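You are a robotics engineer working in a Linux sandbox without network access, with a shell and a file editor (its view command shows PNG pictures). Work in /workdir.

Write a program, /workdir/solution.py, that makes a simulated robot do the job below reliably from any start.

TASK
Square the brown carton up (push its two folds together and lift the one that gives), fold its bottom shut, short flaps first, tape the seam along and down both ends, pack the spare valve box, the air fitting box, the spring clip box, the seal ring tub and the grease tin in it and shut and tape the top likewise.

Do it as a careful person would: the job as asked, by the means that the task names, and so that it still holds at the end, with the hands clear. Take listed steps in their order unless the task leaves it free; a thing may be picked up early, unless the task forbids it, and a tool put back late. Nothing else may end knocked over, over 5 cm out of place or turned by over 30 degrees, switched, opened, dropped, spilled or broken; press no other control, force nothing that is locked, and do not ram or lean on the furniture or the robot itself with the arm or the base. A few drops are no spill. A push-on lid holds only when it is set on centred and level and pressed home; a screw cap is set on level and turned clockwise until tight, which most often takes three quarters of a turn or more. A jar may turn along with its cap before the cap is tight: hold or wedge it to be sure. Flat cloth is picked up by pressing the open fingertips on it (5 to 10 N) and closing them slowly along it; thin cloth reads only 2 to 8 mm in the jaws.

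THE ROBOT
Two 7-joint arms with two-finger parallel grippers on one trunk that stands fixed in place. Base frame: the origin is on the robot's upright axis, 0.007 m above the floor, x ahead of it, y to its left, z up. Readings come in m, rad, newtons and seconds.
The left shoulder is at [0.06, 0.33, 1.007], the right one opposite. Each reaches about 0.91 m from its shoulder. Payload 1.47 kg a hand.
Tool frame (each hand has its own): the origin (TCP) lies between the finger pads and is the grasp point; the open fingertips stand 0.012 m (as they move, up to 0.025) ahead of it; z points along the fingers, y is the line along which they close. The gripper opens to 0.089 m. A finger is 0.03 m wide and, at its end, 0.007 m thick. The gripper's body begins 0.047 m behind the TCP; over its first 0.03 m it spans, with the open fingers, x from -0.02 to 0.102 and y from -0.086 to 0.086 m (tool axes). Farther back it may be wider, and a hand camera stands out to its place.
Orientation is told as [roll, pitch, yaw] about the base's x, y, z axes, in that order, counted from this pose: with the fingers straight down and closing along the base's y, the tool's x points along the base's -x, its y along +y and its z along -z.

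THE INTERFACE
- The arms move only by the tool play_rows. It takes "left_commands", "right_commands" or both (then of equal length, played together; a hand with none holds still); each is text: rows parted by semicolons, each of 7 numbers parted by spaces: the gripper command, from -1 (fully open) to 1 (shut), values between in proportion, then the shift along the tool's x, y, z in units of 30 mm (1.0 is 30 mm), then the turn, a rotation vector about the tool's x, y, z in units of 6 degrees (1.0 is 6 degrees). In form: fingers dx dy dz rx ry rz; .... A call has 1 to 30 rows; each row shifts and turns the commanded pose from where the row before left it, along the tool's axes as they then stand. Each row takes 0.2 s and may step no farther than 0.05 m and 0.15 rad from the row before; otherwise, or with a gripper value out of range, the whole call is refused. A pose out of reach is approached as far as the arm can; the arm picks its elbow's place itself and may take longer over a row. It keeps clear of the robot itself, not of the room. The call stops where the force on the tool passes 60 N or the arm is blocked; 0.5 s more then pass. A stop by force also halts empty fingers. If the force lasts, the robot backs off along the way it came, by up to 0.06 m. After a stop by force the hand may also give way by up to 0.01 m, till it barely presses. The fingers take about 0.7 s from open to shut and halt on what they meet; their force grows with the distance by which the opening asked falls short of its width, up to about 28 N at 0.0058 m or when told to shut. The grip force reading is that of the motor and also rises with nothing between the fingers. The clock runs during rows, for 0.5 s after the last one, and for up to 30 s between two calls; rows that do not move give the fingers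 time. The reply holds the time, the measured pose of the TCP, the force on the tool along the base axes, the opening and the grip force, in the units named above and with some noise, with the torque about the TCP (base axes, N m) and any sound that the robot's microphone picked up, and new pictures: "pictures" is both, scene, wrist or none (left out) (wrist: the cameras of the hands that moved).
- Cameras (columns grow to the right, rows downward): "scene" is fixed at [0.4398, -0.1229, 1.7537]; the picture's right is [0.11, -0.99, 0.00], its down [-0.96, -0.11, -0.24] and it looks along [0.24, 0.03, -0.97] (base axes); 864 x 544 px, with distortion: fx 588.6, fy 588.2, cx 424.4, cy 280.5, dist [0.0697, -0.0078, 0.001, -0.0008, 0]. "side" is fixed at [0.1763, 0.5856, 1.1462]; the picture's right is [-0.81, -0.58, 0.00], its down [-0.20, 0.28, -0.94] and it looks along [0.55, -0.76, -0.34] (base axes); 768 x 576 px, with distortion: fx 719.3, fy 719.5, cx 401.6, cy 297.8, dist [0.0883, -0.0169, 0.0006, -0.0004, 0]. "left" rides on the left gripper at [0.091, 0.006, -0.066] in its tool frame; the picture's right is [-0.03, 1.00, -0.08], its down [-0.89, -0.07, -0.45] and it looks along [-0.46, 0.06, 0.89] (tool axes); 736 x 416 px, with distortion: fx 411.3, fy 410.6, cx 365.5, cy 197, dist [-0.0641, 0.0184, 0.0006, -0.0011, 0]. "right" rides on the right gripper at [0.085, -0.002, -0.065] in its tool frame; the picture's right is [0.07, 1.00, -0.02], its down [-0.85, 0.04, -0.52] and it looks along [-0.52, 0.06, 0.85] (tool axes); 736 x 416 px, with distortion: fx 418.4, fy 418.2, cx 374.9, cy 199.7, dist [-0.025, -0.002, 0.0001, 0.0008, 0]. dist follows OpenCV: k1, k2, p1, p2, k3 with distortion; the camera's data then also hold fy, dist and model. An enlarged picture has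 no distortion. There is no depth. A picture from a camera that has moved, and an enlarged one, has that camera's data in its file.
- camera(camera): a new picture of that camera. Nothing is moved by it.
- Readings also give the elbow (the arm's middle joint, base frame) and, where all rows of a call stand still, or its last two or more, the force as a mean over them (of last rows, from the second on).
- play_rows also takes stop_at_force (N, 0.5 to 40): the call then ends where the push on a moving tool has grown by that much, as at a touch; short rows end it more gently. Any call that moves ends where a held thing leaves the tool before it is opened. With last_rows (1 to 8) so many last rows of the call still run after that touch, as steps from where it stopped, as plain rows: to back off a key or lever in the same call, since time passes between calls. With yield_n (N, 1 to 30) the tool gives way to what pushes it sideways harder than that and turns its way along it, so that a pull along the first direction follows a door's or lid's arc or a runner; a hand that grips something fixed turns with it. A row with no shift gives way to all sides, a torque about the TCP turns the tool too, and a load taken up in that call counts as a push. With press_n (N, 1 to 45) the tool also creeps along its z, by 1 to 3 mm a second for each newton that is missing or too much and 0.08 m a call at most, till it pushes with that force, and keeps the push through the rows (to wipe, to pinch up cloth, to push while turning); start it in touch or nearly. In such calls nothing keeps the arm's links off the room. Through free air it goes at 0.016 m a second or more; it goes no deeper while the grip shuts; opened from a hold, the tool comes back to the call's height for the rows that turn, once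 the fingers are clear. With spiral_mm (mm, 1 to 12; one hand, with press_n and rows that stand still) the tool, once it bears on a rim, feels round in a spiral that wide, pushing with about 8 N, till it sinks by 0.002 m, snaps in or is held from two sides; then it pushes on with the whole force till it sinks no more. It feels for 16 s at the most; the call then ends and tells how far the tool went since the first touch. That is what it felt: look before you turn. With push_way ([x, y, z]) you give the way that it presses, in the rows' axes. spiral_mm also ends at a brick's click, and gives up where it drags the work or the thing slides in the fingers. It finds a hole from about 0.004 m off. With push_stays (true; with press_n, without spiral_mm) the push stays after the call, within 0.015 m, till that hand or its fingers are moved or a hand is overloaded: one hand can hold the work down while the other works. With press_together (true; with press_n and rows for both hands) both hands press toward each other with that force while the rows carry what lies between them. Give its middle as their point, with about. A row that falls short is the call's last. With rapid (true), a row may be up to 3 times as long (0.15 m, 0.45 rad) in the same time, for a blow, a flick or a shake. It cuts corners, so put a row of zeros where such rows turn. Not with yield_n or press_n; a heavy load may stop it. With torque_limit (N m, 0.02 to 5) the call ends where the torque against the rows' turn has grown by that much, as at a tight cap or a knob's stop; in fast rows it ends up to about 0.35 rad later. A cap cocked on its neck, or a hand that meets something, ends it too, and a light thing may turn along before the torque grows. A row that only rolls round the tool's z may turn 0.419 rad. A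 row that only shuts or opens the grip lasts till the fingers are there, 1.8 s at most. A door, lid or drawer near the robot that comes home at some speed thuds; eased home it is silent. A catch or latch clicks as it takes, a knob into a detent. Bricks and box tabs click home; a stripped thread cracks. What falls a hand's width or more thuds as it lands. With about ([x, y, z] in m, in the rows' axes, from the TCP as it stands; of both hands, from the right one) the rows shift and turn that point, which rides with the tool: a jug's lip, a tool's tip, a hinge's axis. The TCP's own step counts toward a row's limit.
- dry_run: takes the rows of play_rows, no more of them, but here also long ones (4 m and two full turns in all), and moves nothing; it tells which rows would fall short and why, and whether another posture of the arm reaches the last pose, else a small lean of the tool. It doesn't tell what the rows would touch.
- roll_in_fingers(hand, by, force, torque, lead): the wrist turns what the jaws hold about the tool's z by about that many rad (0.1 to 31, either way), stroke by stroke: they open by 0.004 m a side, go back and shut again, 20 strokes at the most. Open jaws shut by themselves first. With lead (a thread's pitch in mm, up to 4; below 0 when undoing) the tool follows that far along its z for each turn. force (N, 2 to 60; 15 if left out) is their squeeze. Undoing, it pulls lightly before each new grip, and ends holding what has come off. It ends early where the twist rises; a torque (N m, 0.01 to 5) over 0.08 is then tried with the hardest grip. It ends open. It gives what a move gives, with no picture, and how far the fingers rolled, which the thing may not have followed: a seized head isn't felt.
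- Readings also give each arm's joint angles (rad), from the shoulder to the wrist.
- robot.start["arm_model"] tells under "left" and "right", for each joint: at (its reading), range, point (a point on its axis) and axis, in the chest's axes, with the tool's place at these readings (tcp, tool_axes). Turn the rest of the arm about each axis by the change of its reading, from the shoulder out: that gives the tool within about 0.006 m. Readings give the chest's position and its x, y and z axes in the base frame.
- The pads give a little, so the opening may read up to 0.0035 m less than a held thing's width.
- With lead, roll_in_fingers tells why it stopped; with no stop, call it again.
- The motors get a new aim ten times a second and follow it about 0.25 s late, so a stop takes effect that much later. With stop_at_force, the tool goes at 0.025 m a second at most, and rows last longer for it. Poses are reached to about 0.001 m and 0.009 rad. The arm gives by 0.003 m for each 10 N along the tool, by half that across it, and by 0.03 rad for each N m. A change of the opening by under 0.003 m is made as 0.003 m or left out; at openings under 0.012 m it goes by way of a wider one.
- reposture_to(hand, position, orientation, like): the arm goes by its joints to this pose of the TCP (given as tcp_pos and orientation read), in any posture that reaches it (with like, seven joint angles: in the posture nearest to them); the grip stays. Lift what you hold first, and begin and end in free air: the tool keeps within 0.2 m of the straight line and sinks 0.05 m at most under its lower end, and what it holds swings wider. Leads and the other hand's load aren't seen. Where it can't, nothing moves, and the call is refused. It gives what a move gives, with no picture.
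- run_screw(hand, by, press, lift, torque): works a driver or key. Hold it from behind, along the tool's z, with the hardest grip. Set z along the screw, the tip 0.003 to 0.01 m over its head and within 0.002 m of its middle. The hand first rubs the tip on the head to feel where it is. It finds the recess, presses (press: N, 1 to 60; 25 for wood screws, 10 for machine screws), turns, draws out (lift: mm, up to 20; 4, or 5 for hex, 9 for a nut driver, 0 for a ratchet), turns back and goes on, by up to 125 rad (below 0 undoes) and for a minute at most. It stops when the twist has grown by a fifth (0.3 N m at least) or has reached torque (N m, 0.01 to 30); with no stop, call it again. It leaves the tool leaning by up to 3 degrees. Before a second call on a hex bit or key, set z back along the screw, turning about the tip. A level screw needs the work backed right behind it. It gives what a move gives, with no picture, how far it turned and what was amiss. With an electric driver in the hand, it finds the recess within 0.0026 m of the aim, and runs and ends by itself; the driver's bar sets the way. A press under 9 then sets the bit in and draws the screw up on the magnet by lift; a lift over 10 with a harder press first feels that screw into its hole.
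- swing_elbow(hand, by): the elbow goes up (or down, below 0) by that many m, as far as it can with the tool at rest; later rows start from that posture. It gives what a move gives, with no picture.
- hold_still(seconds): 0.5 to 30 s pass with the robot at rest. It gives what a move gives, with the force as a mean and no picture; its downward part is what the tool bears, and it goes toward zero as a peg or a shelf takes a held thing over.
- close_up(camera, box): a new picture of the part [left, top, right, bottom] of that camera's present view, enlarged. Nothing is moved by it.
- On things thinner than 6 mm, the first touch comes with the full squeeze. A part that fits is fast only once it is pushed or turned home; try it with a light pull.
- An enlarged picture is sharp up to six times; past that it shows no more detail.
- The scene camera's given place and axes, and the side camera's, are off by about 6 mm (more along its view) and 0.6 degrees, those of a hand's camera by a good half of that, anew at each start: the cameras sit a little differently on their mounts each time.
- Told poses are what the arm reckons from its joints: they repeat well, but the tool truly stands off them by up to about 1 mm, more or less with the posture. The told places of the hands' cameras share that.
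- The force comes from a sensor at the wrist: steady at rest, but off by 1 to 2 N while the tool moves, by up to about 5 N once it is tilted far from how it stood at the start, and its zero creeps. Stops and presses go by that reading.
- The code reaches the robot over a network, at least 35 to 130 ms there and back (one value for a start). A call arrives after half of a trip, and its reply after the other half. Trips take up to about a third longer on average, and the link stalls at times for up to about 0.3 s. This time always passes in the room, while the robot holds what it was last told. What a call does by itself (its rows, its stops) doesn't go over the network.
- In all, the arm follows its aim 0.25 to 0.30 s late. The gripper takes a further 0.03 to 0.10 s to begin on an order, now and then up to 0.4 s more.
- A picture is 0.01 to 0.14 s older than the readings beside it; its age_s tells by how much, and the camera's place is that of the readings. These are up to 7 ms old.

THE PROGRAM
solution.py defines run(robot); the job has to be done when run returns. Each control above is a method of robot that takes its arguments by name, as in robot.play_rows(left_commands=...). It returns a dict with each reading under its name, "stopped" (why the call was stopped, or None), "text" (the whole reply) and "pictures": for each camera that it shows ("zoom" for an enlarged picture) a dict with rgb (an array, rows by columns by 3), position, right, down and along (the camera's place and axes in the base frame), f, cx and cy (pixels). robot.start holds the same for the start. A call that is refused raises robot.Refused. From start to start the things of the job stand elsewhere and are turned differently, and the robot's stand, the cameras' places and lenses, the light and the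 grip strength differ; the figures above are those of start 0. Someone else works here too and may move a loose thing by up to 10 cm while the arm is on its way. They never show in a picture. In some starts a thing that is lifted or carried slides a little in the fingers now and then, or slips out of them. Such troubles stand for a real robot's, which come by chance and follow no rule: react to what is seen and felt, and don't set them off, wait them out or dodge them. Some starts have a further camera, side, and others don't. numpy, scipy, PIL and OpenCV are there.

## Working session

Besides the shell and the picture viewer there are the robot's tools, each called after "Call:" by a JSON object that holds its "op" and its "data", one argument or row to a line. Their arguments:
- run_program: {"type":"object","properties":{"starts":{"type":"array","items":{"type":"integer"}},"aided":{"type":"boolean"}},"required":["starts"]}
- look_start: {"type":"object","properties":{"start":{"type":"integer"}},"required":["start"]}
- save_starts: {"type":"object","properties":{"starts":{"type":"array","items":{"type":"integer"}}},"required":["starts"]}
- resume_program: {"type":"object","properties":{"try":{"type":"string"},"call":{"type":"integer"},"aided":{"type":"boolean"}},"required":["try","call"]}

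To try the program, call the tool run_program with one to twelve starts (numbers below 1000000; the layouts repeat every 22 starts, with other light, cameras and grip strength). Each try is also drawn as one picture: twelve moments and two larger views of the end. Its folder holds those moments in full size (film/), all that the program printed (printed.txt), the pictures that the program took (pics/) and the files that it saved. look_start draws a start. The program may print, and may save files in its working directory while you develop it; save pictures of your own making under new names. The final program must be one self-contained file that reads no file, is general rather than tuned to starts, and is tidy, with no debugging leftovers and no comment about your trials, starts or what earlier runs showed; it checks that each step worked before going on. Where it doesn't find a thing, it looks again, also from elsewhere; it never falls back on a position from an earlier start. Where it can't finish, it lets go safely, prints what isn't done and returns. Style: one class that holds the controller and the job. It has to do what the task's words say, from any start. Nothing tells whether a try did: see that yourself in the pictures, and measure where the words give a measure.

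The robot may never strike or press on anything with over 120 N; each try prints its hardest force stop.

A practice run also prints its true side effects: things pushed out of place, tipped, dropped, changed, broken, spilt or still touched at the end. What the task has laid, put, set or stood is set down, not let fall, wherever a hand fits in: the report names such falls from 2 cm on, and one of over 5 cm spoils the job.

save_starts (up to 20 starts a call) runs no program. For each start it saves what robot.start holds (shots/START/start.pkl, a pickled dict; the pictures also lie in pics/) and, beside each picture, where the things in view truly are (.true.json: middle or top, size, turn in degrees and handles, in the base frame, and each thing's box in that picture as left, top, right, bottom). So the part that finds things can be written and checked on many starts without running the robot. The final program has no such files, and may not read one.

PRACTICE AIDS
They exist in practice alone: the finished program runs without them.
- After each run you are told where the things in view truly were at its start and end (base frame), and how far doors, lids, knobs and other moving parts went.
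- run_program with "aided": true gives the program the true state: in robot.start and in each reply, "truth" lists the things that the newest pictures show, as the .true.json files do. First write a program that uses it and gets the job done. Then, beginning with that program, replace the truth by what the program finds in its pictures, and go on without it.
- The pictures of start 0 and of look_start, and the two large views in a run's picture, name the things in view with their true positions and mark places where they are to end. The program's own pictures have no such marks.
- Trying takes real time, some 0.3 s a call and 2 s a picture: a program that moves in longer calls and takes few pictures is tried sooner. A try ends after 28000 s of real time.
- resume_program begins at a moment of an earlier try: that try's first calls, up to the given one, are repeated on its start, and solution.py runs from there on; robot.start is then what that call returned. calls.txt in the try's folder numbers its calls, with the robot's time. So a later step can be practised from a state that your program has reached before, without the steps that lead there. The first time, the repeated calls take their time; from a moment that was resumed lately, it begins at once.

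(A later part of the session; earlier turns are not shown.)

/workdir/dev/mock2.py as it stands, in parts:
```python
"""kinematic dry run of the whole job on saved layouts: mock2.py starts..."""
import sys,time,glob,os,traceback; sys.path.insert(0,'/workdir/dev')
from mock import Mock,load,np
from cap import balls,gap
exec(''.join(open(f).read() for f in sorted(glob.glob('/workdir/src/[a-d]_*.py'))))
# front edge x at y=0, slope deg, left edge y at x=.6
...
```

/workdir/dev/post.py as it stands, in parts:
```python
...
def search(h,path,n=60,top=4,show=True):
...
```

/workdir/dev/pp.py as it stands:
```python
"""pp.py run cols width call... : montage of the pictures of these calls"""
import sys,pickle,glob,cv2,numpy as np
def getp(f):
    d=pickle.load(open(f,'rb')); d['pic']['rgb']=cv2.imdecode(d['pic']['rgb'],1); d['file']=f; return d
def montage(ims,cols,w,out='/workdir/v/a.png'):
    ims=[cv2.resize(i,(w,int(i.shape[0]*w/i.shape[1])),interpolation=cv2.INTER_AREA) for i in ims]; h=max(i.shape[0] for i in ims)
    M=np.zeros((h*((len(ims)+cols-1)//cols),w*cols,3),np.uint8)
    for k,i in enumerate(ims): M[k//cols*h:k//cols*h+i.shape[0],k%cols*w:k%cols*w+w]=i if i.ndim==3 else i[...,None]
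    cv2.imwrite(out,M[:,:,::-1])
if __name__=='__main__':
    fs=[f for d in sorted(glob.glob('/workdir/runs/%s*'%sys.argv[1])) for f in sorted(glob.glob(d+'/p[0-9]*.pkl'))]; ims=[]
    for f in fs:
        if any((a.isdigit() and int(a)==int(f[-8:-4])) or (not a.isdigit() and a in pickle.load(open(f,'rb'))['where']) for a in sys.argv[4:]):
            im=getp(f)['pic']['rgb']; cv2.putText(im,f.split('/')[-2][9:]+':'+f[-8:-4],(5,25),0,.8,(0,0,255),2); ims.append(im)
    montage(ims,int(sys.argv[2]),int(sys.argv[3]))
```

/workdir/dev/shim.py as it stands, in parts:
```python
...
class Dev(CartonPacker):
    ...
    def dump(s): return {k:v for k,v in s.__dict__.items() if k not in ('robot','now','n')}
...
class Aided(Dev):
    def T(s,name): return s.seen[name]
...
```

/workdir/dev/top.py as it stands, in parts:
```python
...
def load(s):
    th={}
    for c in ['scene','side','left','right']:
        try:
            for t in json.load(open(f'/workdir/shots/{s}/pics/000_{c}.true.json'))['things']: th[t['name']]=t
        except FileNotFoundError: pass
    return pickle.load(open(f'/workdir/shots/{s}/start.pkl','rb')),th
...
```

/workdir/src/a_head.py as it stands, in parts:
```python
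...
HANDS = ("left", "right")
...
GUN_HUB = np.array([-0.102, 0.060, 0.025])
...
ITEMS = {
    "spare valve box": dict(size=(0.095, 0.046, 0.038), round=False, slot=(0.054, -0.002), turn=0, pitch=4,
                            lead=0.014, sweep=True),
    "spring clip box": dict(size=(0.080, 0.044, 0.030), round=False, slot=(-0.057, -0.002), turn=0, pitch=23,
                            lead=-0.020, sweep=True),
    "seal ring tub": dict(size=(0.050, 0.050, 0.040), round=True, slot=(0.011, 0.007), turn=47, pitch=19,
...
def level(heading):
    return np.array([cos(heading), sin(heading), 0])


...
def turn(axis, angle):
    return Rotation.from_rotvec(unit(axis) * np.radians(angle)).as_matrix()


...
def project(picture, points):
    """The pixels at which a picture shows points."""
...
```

View /workdir/v/a.png

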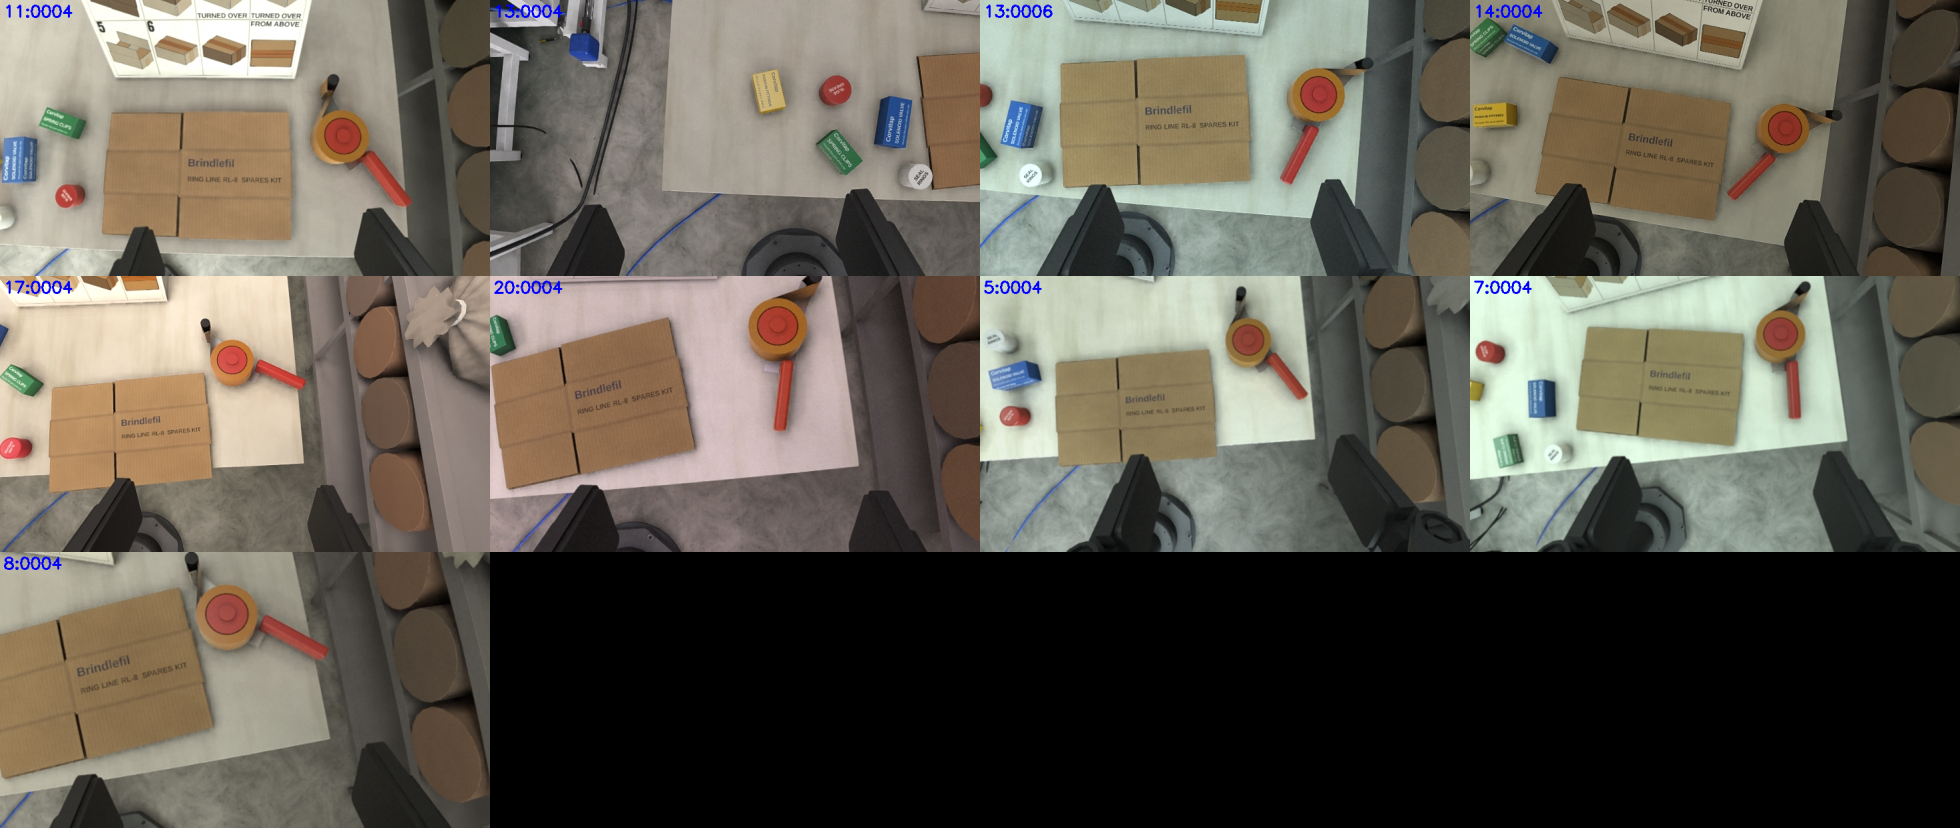

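```bash
cd /workdir && cat > dev/db.py <<'E'
"""pictures of runs: q(where, cam, runs)"""
import sys,os; sys.path.insert(0,'/workdir/dev')
from pp import *
def index():
    f='/workdir/v/index.pkl'; ix=pickle.load(open(f,'rb')) if os.path.exists(f) else {}
    new=[g for g in glob.glob('/workdir/runs/*/p[0-9]*.pkl') if g not in ix]
    for g in new:
        d=pickle.load(open(g,'rb')); ix[g]=(d['cam'],d['where'])
    if new: pickle.dump(ix,open(f,'wb'))
    return ix
IX=index()
def q(where,cam=None,runs=('043','046')):
    import re
    return [g for g in sorted(IX) if re.search(where,IX[g][1]) and cam in (None,IX[g][0]) and any(('/'+r) in g for r in runs)]
def tag(f): return f.split('/')[-2][1:3]+'_'+f.split('/')[-2][9:]+':'+str(int(f[-8:-4]))
def label(im,t): im=np.ascontiguousarray(im); cv2.putText(im,t,(5,25),0,.8,(0,0,255),2); return im
def src():
    g={}; exec(compile(''.join(open(f).read() for f in sorted(glob.glob('/workdir/src/[a-d]_*.py'))),'src','exec'),g); return g
E
python3 - <<'E'
import sys; sys.path.insert(0,'dev')
from db import *
fs=q('get_bearings','left'); print(len(fs))
seen=set(); ims=[]
for f in fs:
    s=f.split('start')[1].split('/')[0]
    if s in seen: continue
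    seen.add(s); ims.append(label(getp(f)['pic']['rgb'],tag(f)))
montage(ims,4,490)
from top import load
np.set_printoptions(precision=3,suppress=True,linewidth=200)
from scipy.spatial.transform import Rotation
A=[]
for n in list(range(23))+[31,33,36,44,53]+list(range(1000,1006)):
    st=pickle.load(open('shots/%d/start.pkl'%n,'rb'))
    for h in ('left','right'):
        p=st['pictures'][h]; R=Rotation.from_euler('xyz',st[h+'_orientation']).as_matrix()@np.diag([-1.,1,-1])
        a=R.T@p['along']; r=R.T@p['right']
        A.append([*(R.T@(np.array(p['position'])-st[h+'_tcp_pos'])),np.degrees(np.arctan2(-a[0],a[2])),np.degrees(np.arcsin(a[1])),np.degrees(np.arcsin(r[0])),p['f'],p['cx'],p['cy'],*p['rgb'].shape[:2],p['dist'][0]])
A=np.array(A); print(A.min(0),A.mean(0),A.max(0),sep='\n')
E
```

```text
18
[  0.084  -0.006  -0.069  26.292  -3.847  -6.494 335.7   345.9   197.    416.    736.     -0.09 ]
[  0.09    0.001  -0.065  31.048   0.394   0.163 390.582 367.743 207.403 416.    736.     -0.052]
[  0.096   0.007  -0.061  36.023   4.069   6.257 445.3   390.1   220.5   416.    736.     -0.011]
```

View /workdir/v/a.png

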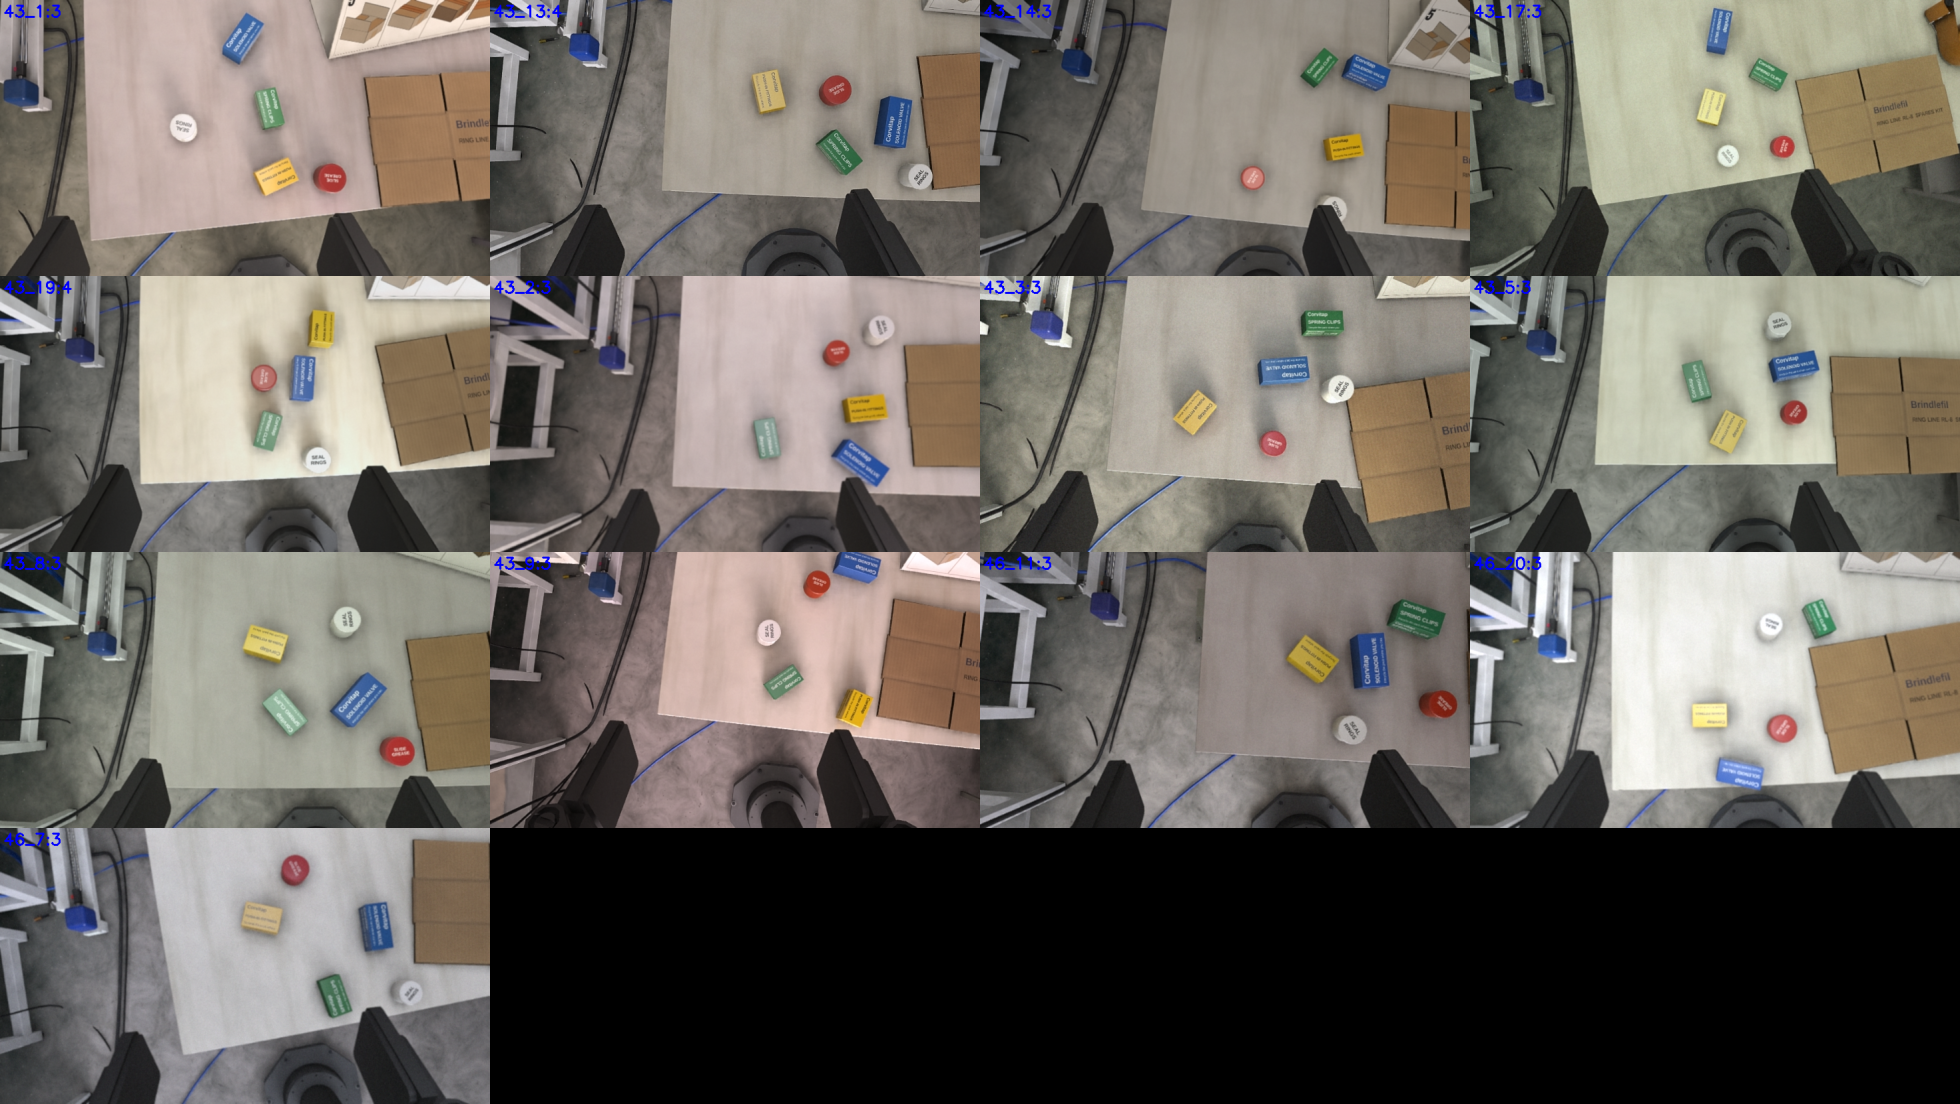

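```bash
cd /workdir && python3 - <<'E'
import sys,json; sys.path.insert(0,'dev')
from db import *
np.set_printoptions(precision=3,suppress=True,linewidth=200)
S={}
for n in list(range(23))+[31,33,36,44,53]+list(range(1000,1006)):
    for f in glob.glob('shots/%d/pics/*scene*.true.json'%n):
        t=json.load(open(f)); t=t if isinstance(t,list) else t.get('things',t)
        for x in t:
            if 'size' in x: S.setdefault(x['name'],[]).append(x['size'])
for k,v in S.items():
    v=np.array(v); 
    if v.shape[1]==3: print(k,len(v),v.min(0),v.max(0),(v/v[:,:1]).min(0),(v/v[:,:1]).max(0))
ims=[label(getp('runs/046_start14/'+f.split('/')[-1])['pic']['rgb'],tag(f)) for f in q('overlook|in_hand|still_there',runs=['046_start14'])][:15]
ims+=[label(getp(f)['pic']['rgb'],tag(f)) for f in q('look_closely',runs=['046_start14'])][-5:]
montage(ims,4,490)
E
```

```text
brown carton 33 [0.24  0.101 0.004] [0.24  0.101 0.004] [1.    0.421 0.017] [1.    0.421 0.017]
spare valve box 34 [0.088 0.043 0.035] [0.102 0.05  0.041] [1.    0.478 0.394] [1.    0.49  0.406]
air fitting box 34 [0.069 0.046 0.031] [0.081 0.054 0.037] [1.    0.657 0.446] [1.    0.675 0.462]
spring clip box 34 [0.074 0.041 0.028] [0.086 0.047 0.032] [1.    0.542 0.368] [1.    0.558 0.38 ]
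seal ring tub 34 [0.047 0.047 0.037] [0.054 0.054 0.043] [1.    1.    0.722] [1.    1.    0.878]
grease tin 34 [0.048 0.048 0.03 ] [0.056 0.056 0.035] [1.    1.    0.554] [1.    1.    0.688]
```

View /workdir/v/a.png

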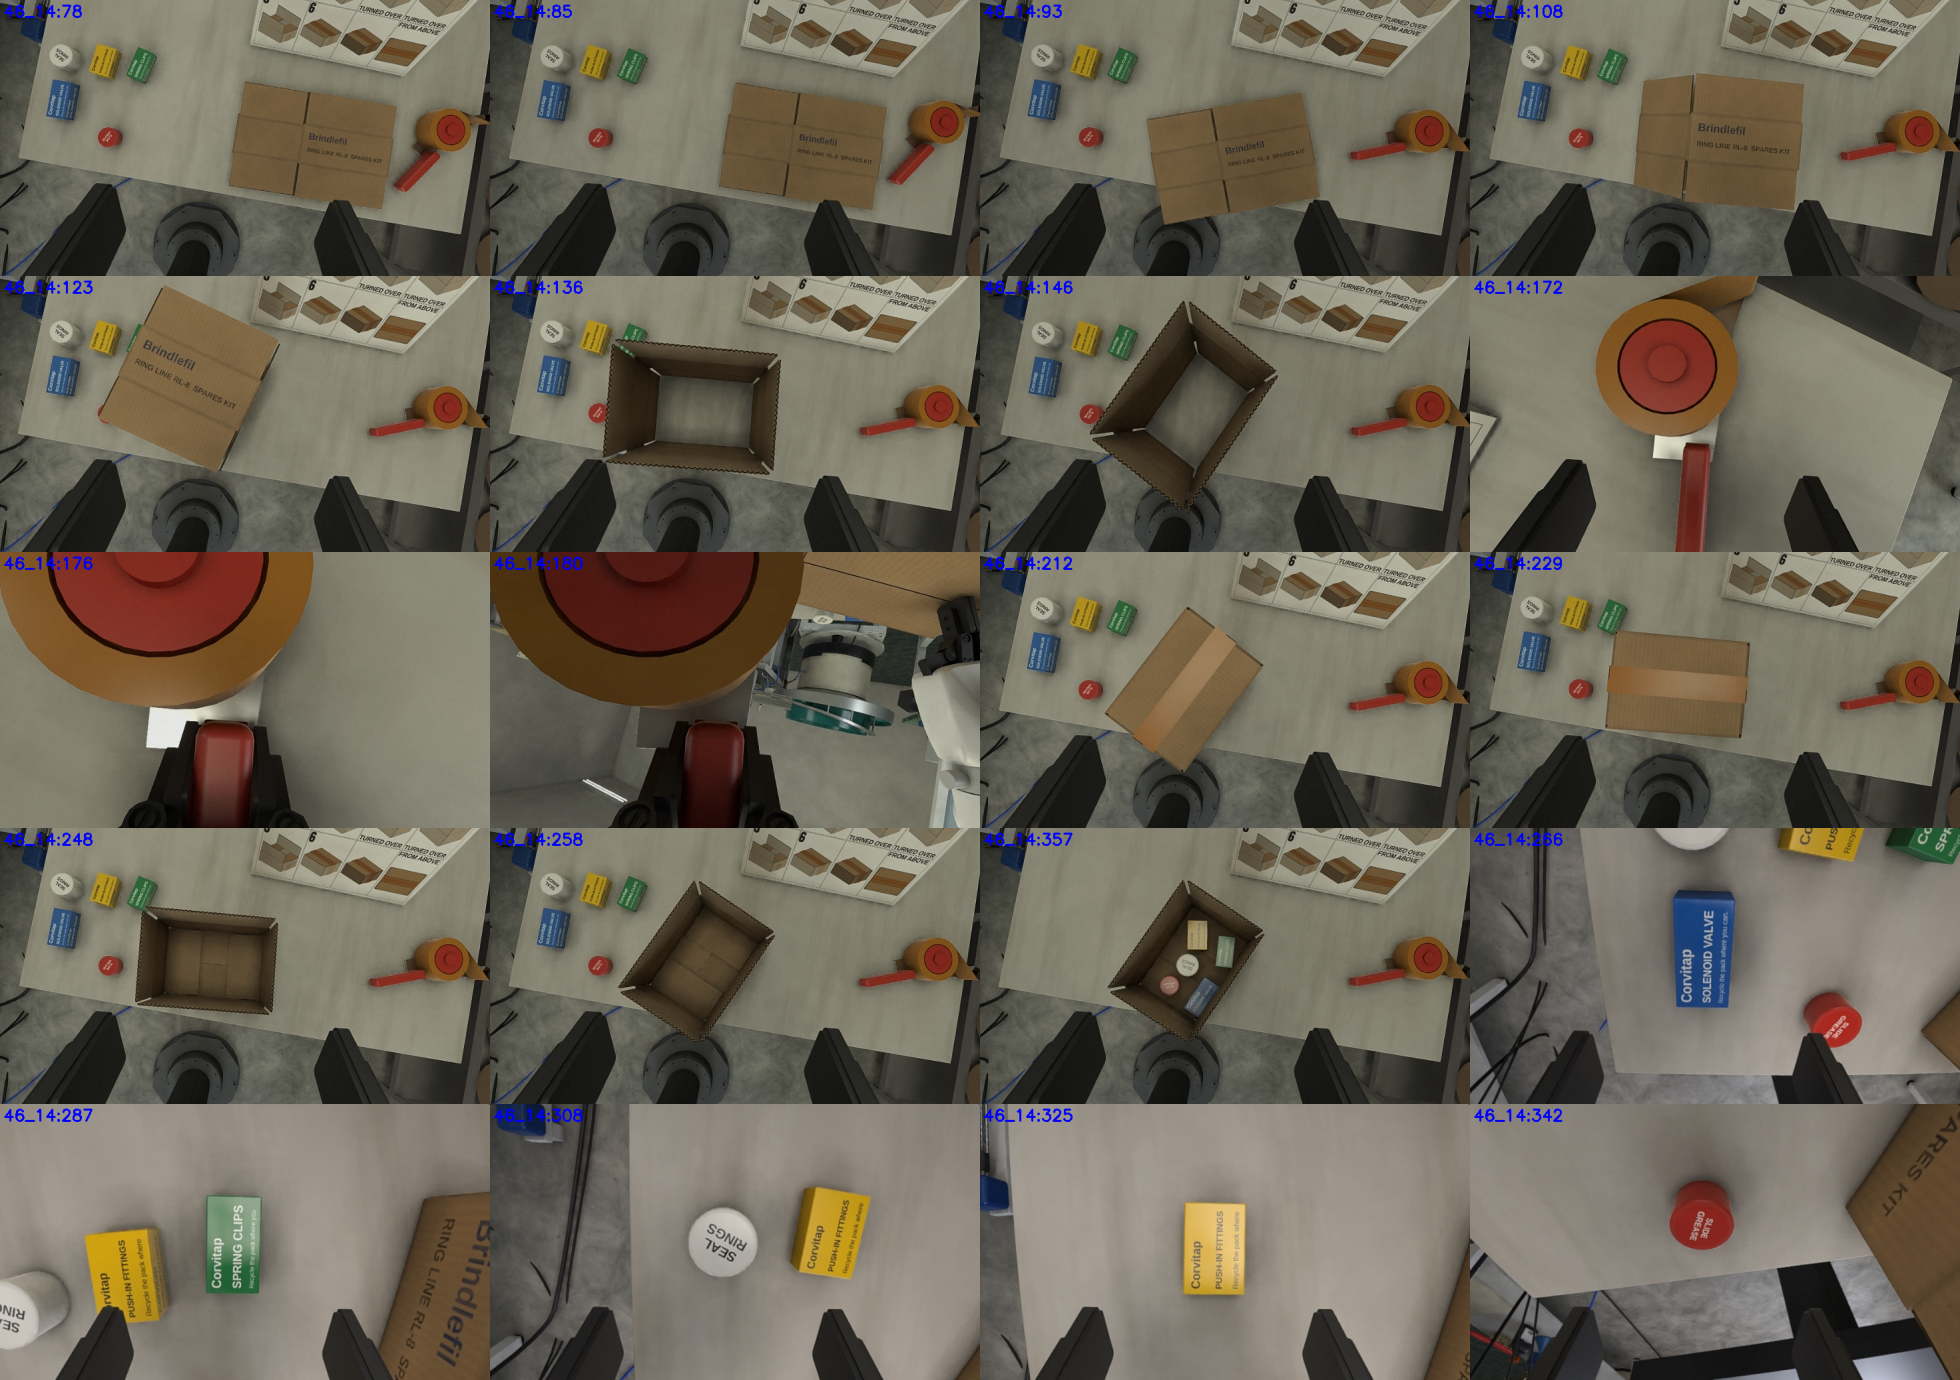

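```bash
cd /workdir && python3 - <<'E'
import sys,json; sys.path.insert(0,'dev')
from db import *
globals().update({k:v for k,v in src().items() if not k.startswith('__')})
np.set_printoptions(precision=2,suppress=True,linewidth=200)
def white(p):
    P=np.array([(x,y,.76) for x in np.arange(.55,.85,.01) for y in np.arange(-.6,.3,.01)]); uv=project(p,P).round().astype(int)
    ok=(uv>=0).all(1)&(uv<p['rgb'].shape[1::-1]).all(1); c=p['rgb'][uv[ok,1],uv[ok,0]]; m=c.min(1)
    return np.median(c[m>=np.median(m)],0)
S={}
for run in sorted(glob.glob('runs/04[36]*')):
    r=run.split('/')[-1]+'/'; W={c:white(getp(q('get_bearings',c,[r])[0])['pic']) for c in HANDS}; print(r[9:-1],W['left'],W['right'],end=' | ')
    for f in q('bearings|closely|for_items|look_at_sleeve|look_at_carton|still_there',None,[r]):
        d=getp(f); p=d['pic']; im=cv2.GaussianBlur((p['rgb']/W[d['cam']]).astype(np.float32),(0,0),1); hsv=cv2.cvtColor(im,cv2.COLOR_RGB2HSV); hsv[...,0]=(hsv[...,0]+60)%360-60
        def add(n,P):
            uv=project(p,P).round().astype(int); ok=(uv>=0).all(1)&(uv<[736,280]).all(1)
            if ok.all(): S.setdefault(n,[]).append(np.median(hsv[uv[:,1],uv[:,0]],0))
        g=np.array([(x,y,0) for x in np.linspace(-.33,.33,9) for y in np.linspace(-.33,.33,9)])
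        for t in d['truth']:
            n=t['name']
            if n in ITEMS and d['cam']=='left' and (n in d['state']['items'] or not d['state']['items']): add(n,t['centre']+((g+[0,0,.5])*t['size'])@turn(Z,t['yaw']).T)
            if n in ITEMS and 'clear_carton' in d['where']: add('in '+n,t['centre']+((g+[0,0,.5])*t['size'])@turn(Z,t['yaw']).T)
            if n=='brown carton' and d['cam']=='right' and 'still' not in d['where']: add('carton '+('flat' if t['tilt']<20 else 'wall'),t['centre']+g*.03)
            if 'gun' in n and 'still' in d['where']:
                o,G=d['state']['gun']; add('hub',o+G@GUN_HUB+g*.05); add('roll',o+G@GUN_HUB+.044*np.array([level(a) for a in range(0,360,20)])); add('handle',o+G@[-.18,.033,.012]+g*.01)
print()
for k,v in sorted(S.items()):
    v=np.array(v); print('%-20s'%k,len(v),'hue',np.percentile(v[:,0],[0,3,50,97,100]).round(),'sat',np.percentile(v[:,1],[0,3,50,97,100]),'val',np.percentile(v[:,2],[0,3,50,97,100]))
E
```

```text
1 [189. 170. 163.] [187. 178. 161.] | 13 [166. 158. 147.] [172. 189. 175.] | 14 [158. 150. 140.] [136. 133. 115.] | 17 [184. 185. 158.] [224. 206. 181.] | 19 [222. 213. 194.] [233. 216. 202.] | 2 [197. 180. 178.] [163. 151. 152.] | 3 [177.5 170.  160. ] [181. 170. 166.] | 5 [187. 188. 168.] [203. 212. 194.] | 8 [157. 160. 147.] [151. 126.  88.] | 9 [212. 183. 174.] [182. 163. 135.] | 11 [145. 134. 130.] [171. 166. 152.] | 13 [166. 158. 147.] [172. 189. 175.] | 14 [158. 150. 140.] [136. 134. 115.] | 17 [183. 185. 158.] [223. 205. 180.] | 20 [224. 224. 216.] [196. 177. 174.] | 5 [187. 188. 168.] [202. 212. 193.] | 7 [187. 185. 187.] [209. 230. 207.] | 8 [157. 159. 147.] [151. 126.  88.] | 
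air fitting box      135 hue [41. 41. 48. 54. 56.] sat [0.21 0.22 0.45 0.89 0.9 ] val [0.86 0.93 1.16 1.41 1.56]
carton flat          103 hue [21. 27. 31. 38. 39.] sat [0.03 0.04 0.35 0.4  0.4 ] val [0.53 0.57 0.81 0.99 1.1 ]
carton wall          79 hue [26. 28. 31. 37. 39.] sat [0.04 0.26 0.38 0.55 0.56] val [0.21 0.23 0.39 1.01 1.17]
grease tin           136 hue [-13. -13.  -4.   8.  10.] sat [0.24 0.24 0.48 0.74 0.77] val [0.64 0.69 0.88 1.21 1.3 ]
handle               6 hue [-1. -1. -0.  5.  5.] sat [0.51 0.52 0.58 0.63 0.63] val [0.63 0.64 0.73 0.9  0.91]
hub                  26 hue [-47. -19.  -2.   6.   6.] sat [0.29 0.4  0.49 0.67 0.67] val [0.63 0.65 0.92 1.09 1.15]
in air fitting box   12 hue [37. 37. 41. 53. 56.] sat [0.15 0.15 0.2  0.28 0.28] val [0.73 0.77 1.08 1.27 1.29]
in grease tin        7 hue [-18. -17. -12.  -2.  -2.] sat [0.21 0.21 0.23 0.25 0.26] val [0.52 0.55 0.91 1.14 1.16]
in seal ring tub     12 hue [141. 160. 220. 234. 235.] sat [0.02 0.03 0.08 0.12 0.12] val [0.8  0.85 1.16 1.39 1.4 ]
in spare valve box   5 hue [220. 221. 223. 224. 225.] sat [0.28 0.28 0.29 0.38 0.38] val [0.59 0.6  0.82 0.89 0.9 ]
in spring clip box   12 hue [ 35.  72. 170. 186. 186.] sat [0.1  0.11 0.15 0.27 0.31] val [0.32 0.39 0.85 1.04 1.05]
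roll                 26 hue [21. 24. 30. 33. 33.] sat [0.12 0.35 0.51 0.7  0.71] val [0.61 0.64 0.89 1.07 1.13]
seal ring tub        122 hue [192. 193. 216. 238. 241.] sat [0.03 0.04 0.07 0.13 0.13] val [0.89 1.01 1.2  1.49 1.54]
spare valve box      97 hue [213. 214. 220. 223. 227.] sat [0.32 0.34 0.6  0.78 0.79] val [0.62 0.71 0.98 1.34 1.41]
spring clip box      115 hue [137. 140. 150. 169. 173.] sat [0.15 0.15 0.3  0.54 0.59] val [0.52 0.56 0.81 1.21 1.31]
```

```bash
cd /workdir && cat > dev/t1.py <<'E'
import sys,json; sys.path.insert(0,'dev')
from db import *
globals().update({k:v for k,v in src().items() if not k.startswith('__')})
def white(p):
    P=np.array([(x,y,.76) for x in np.arange(.55,.85,.01) for y in np.arange(-.65,.3,.01)]); uv=project(p,P).round().astype(int)
    ok=(uv>=0).all(1)&(uv<p['rgb'].shape[1::-1]).all(1); c=p['rgb'][uv[ok,1],uv[ok,0]]; m=c.min(1)
    return np.median(c[m>=.85*np.percentile(m,85)],0)
ims=[]
for r in ['046_start20/','043_start19/','046_start7/','043_start1/','043_start3/']:
    fs=q('get_bearings','left',[r]); W=white(getp(fs[0])['pic'])
    def near(f):
        d=getp(f); t=[t for t in d['truth'] if 'tub' in t['name']]
        return np.linalg.norm(project(d['pic'],np.array(t[0]['centre']))-[368,200]) if t else 1e9
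    for f in (fs[0],min(q('closely','left',[r]),key=near)):
        p=getp(f)['pic']; im=cv2.GaussianBlur((p['rgb']/W).astype(np.float32),(0,0),1.)
        b=(im[...,2]-im[...,0])/im.max(2)
        c=np.clip(128+600*(im/im.mean(2,keepdims=True)-1),0,255).astype(np.uint8)
        sl=np.s_[:360,246:736] if f==fs[0] else np.s_[:360,123:613]
        ims+=[label(p['rgb'][sl],tag(f)),c[sl]]
montage(ims,4,400)
E
python3 dev/t1.py
```

```text
(no output)
```

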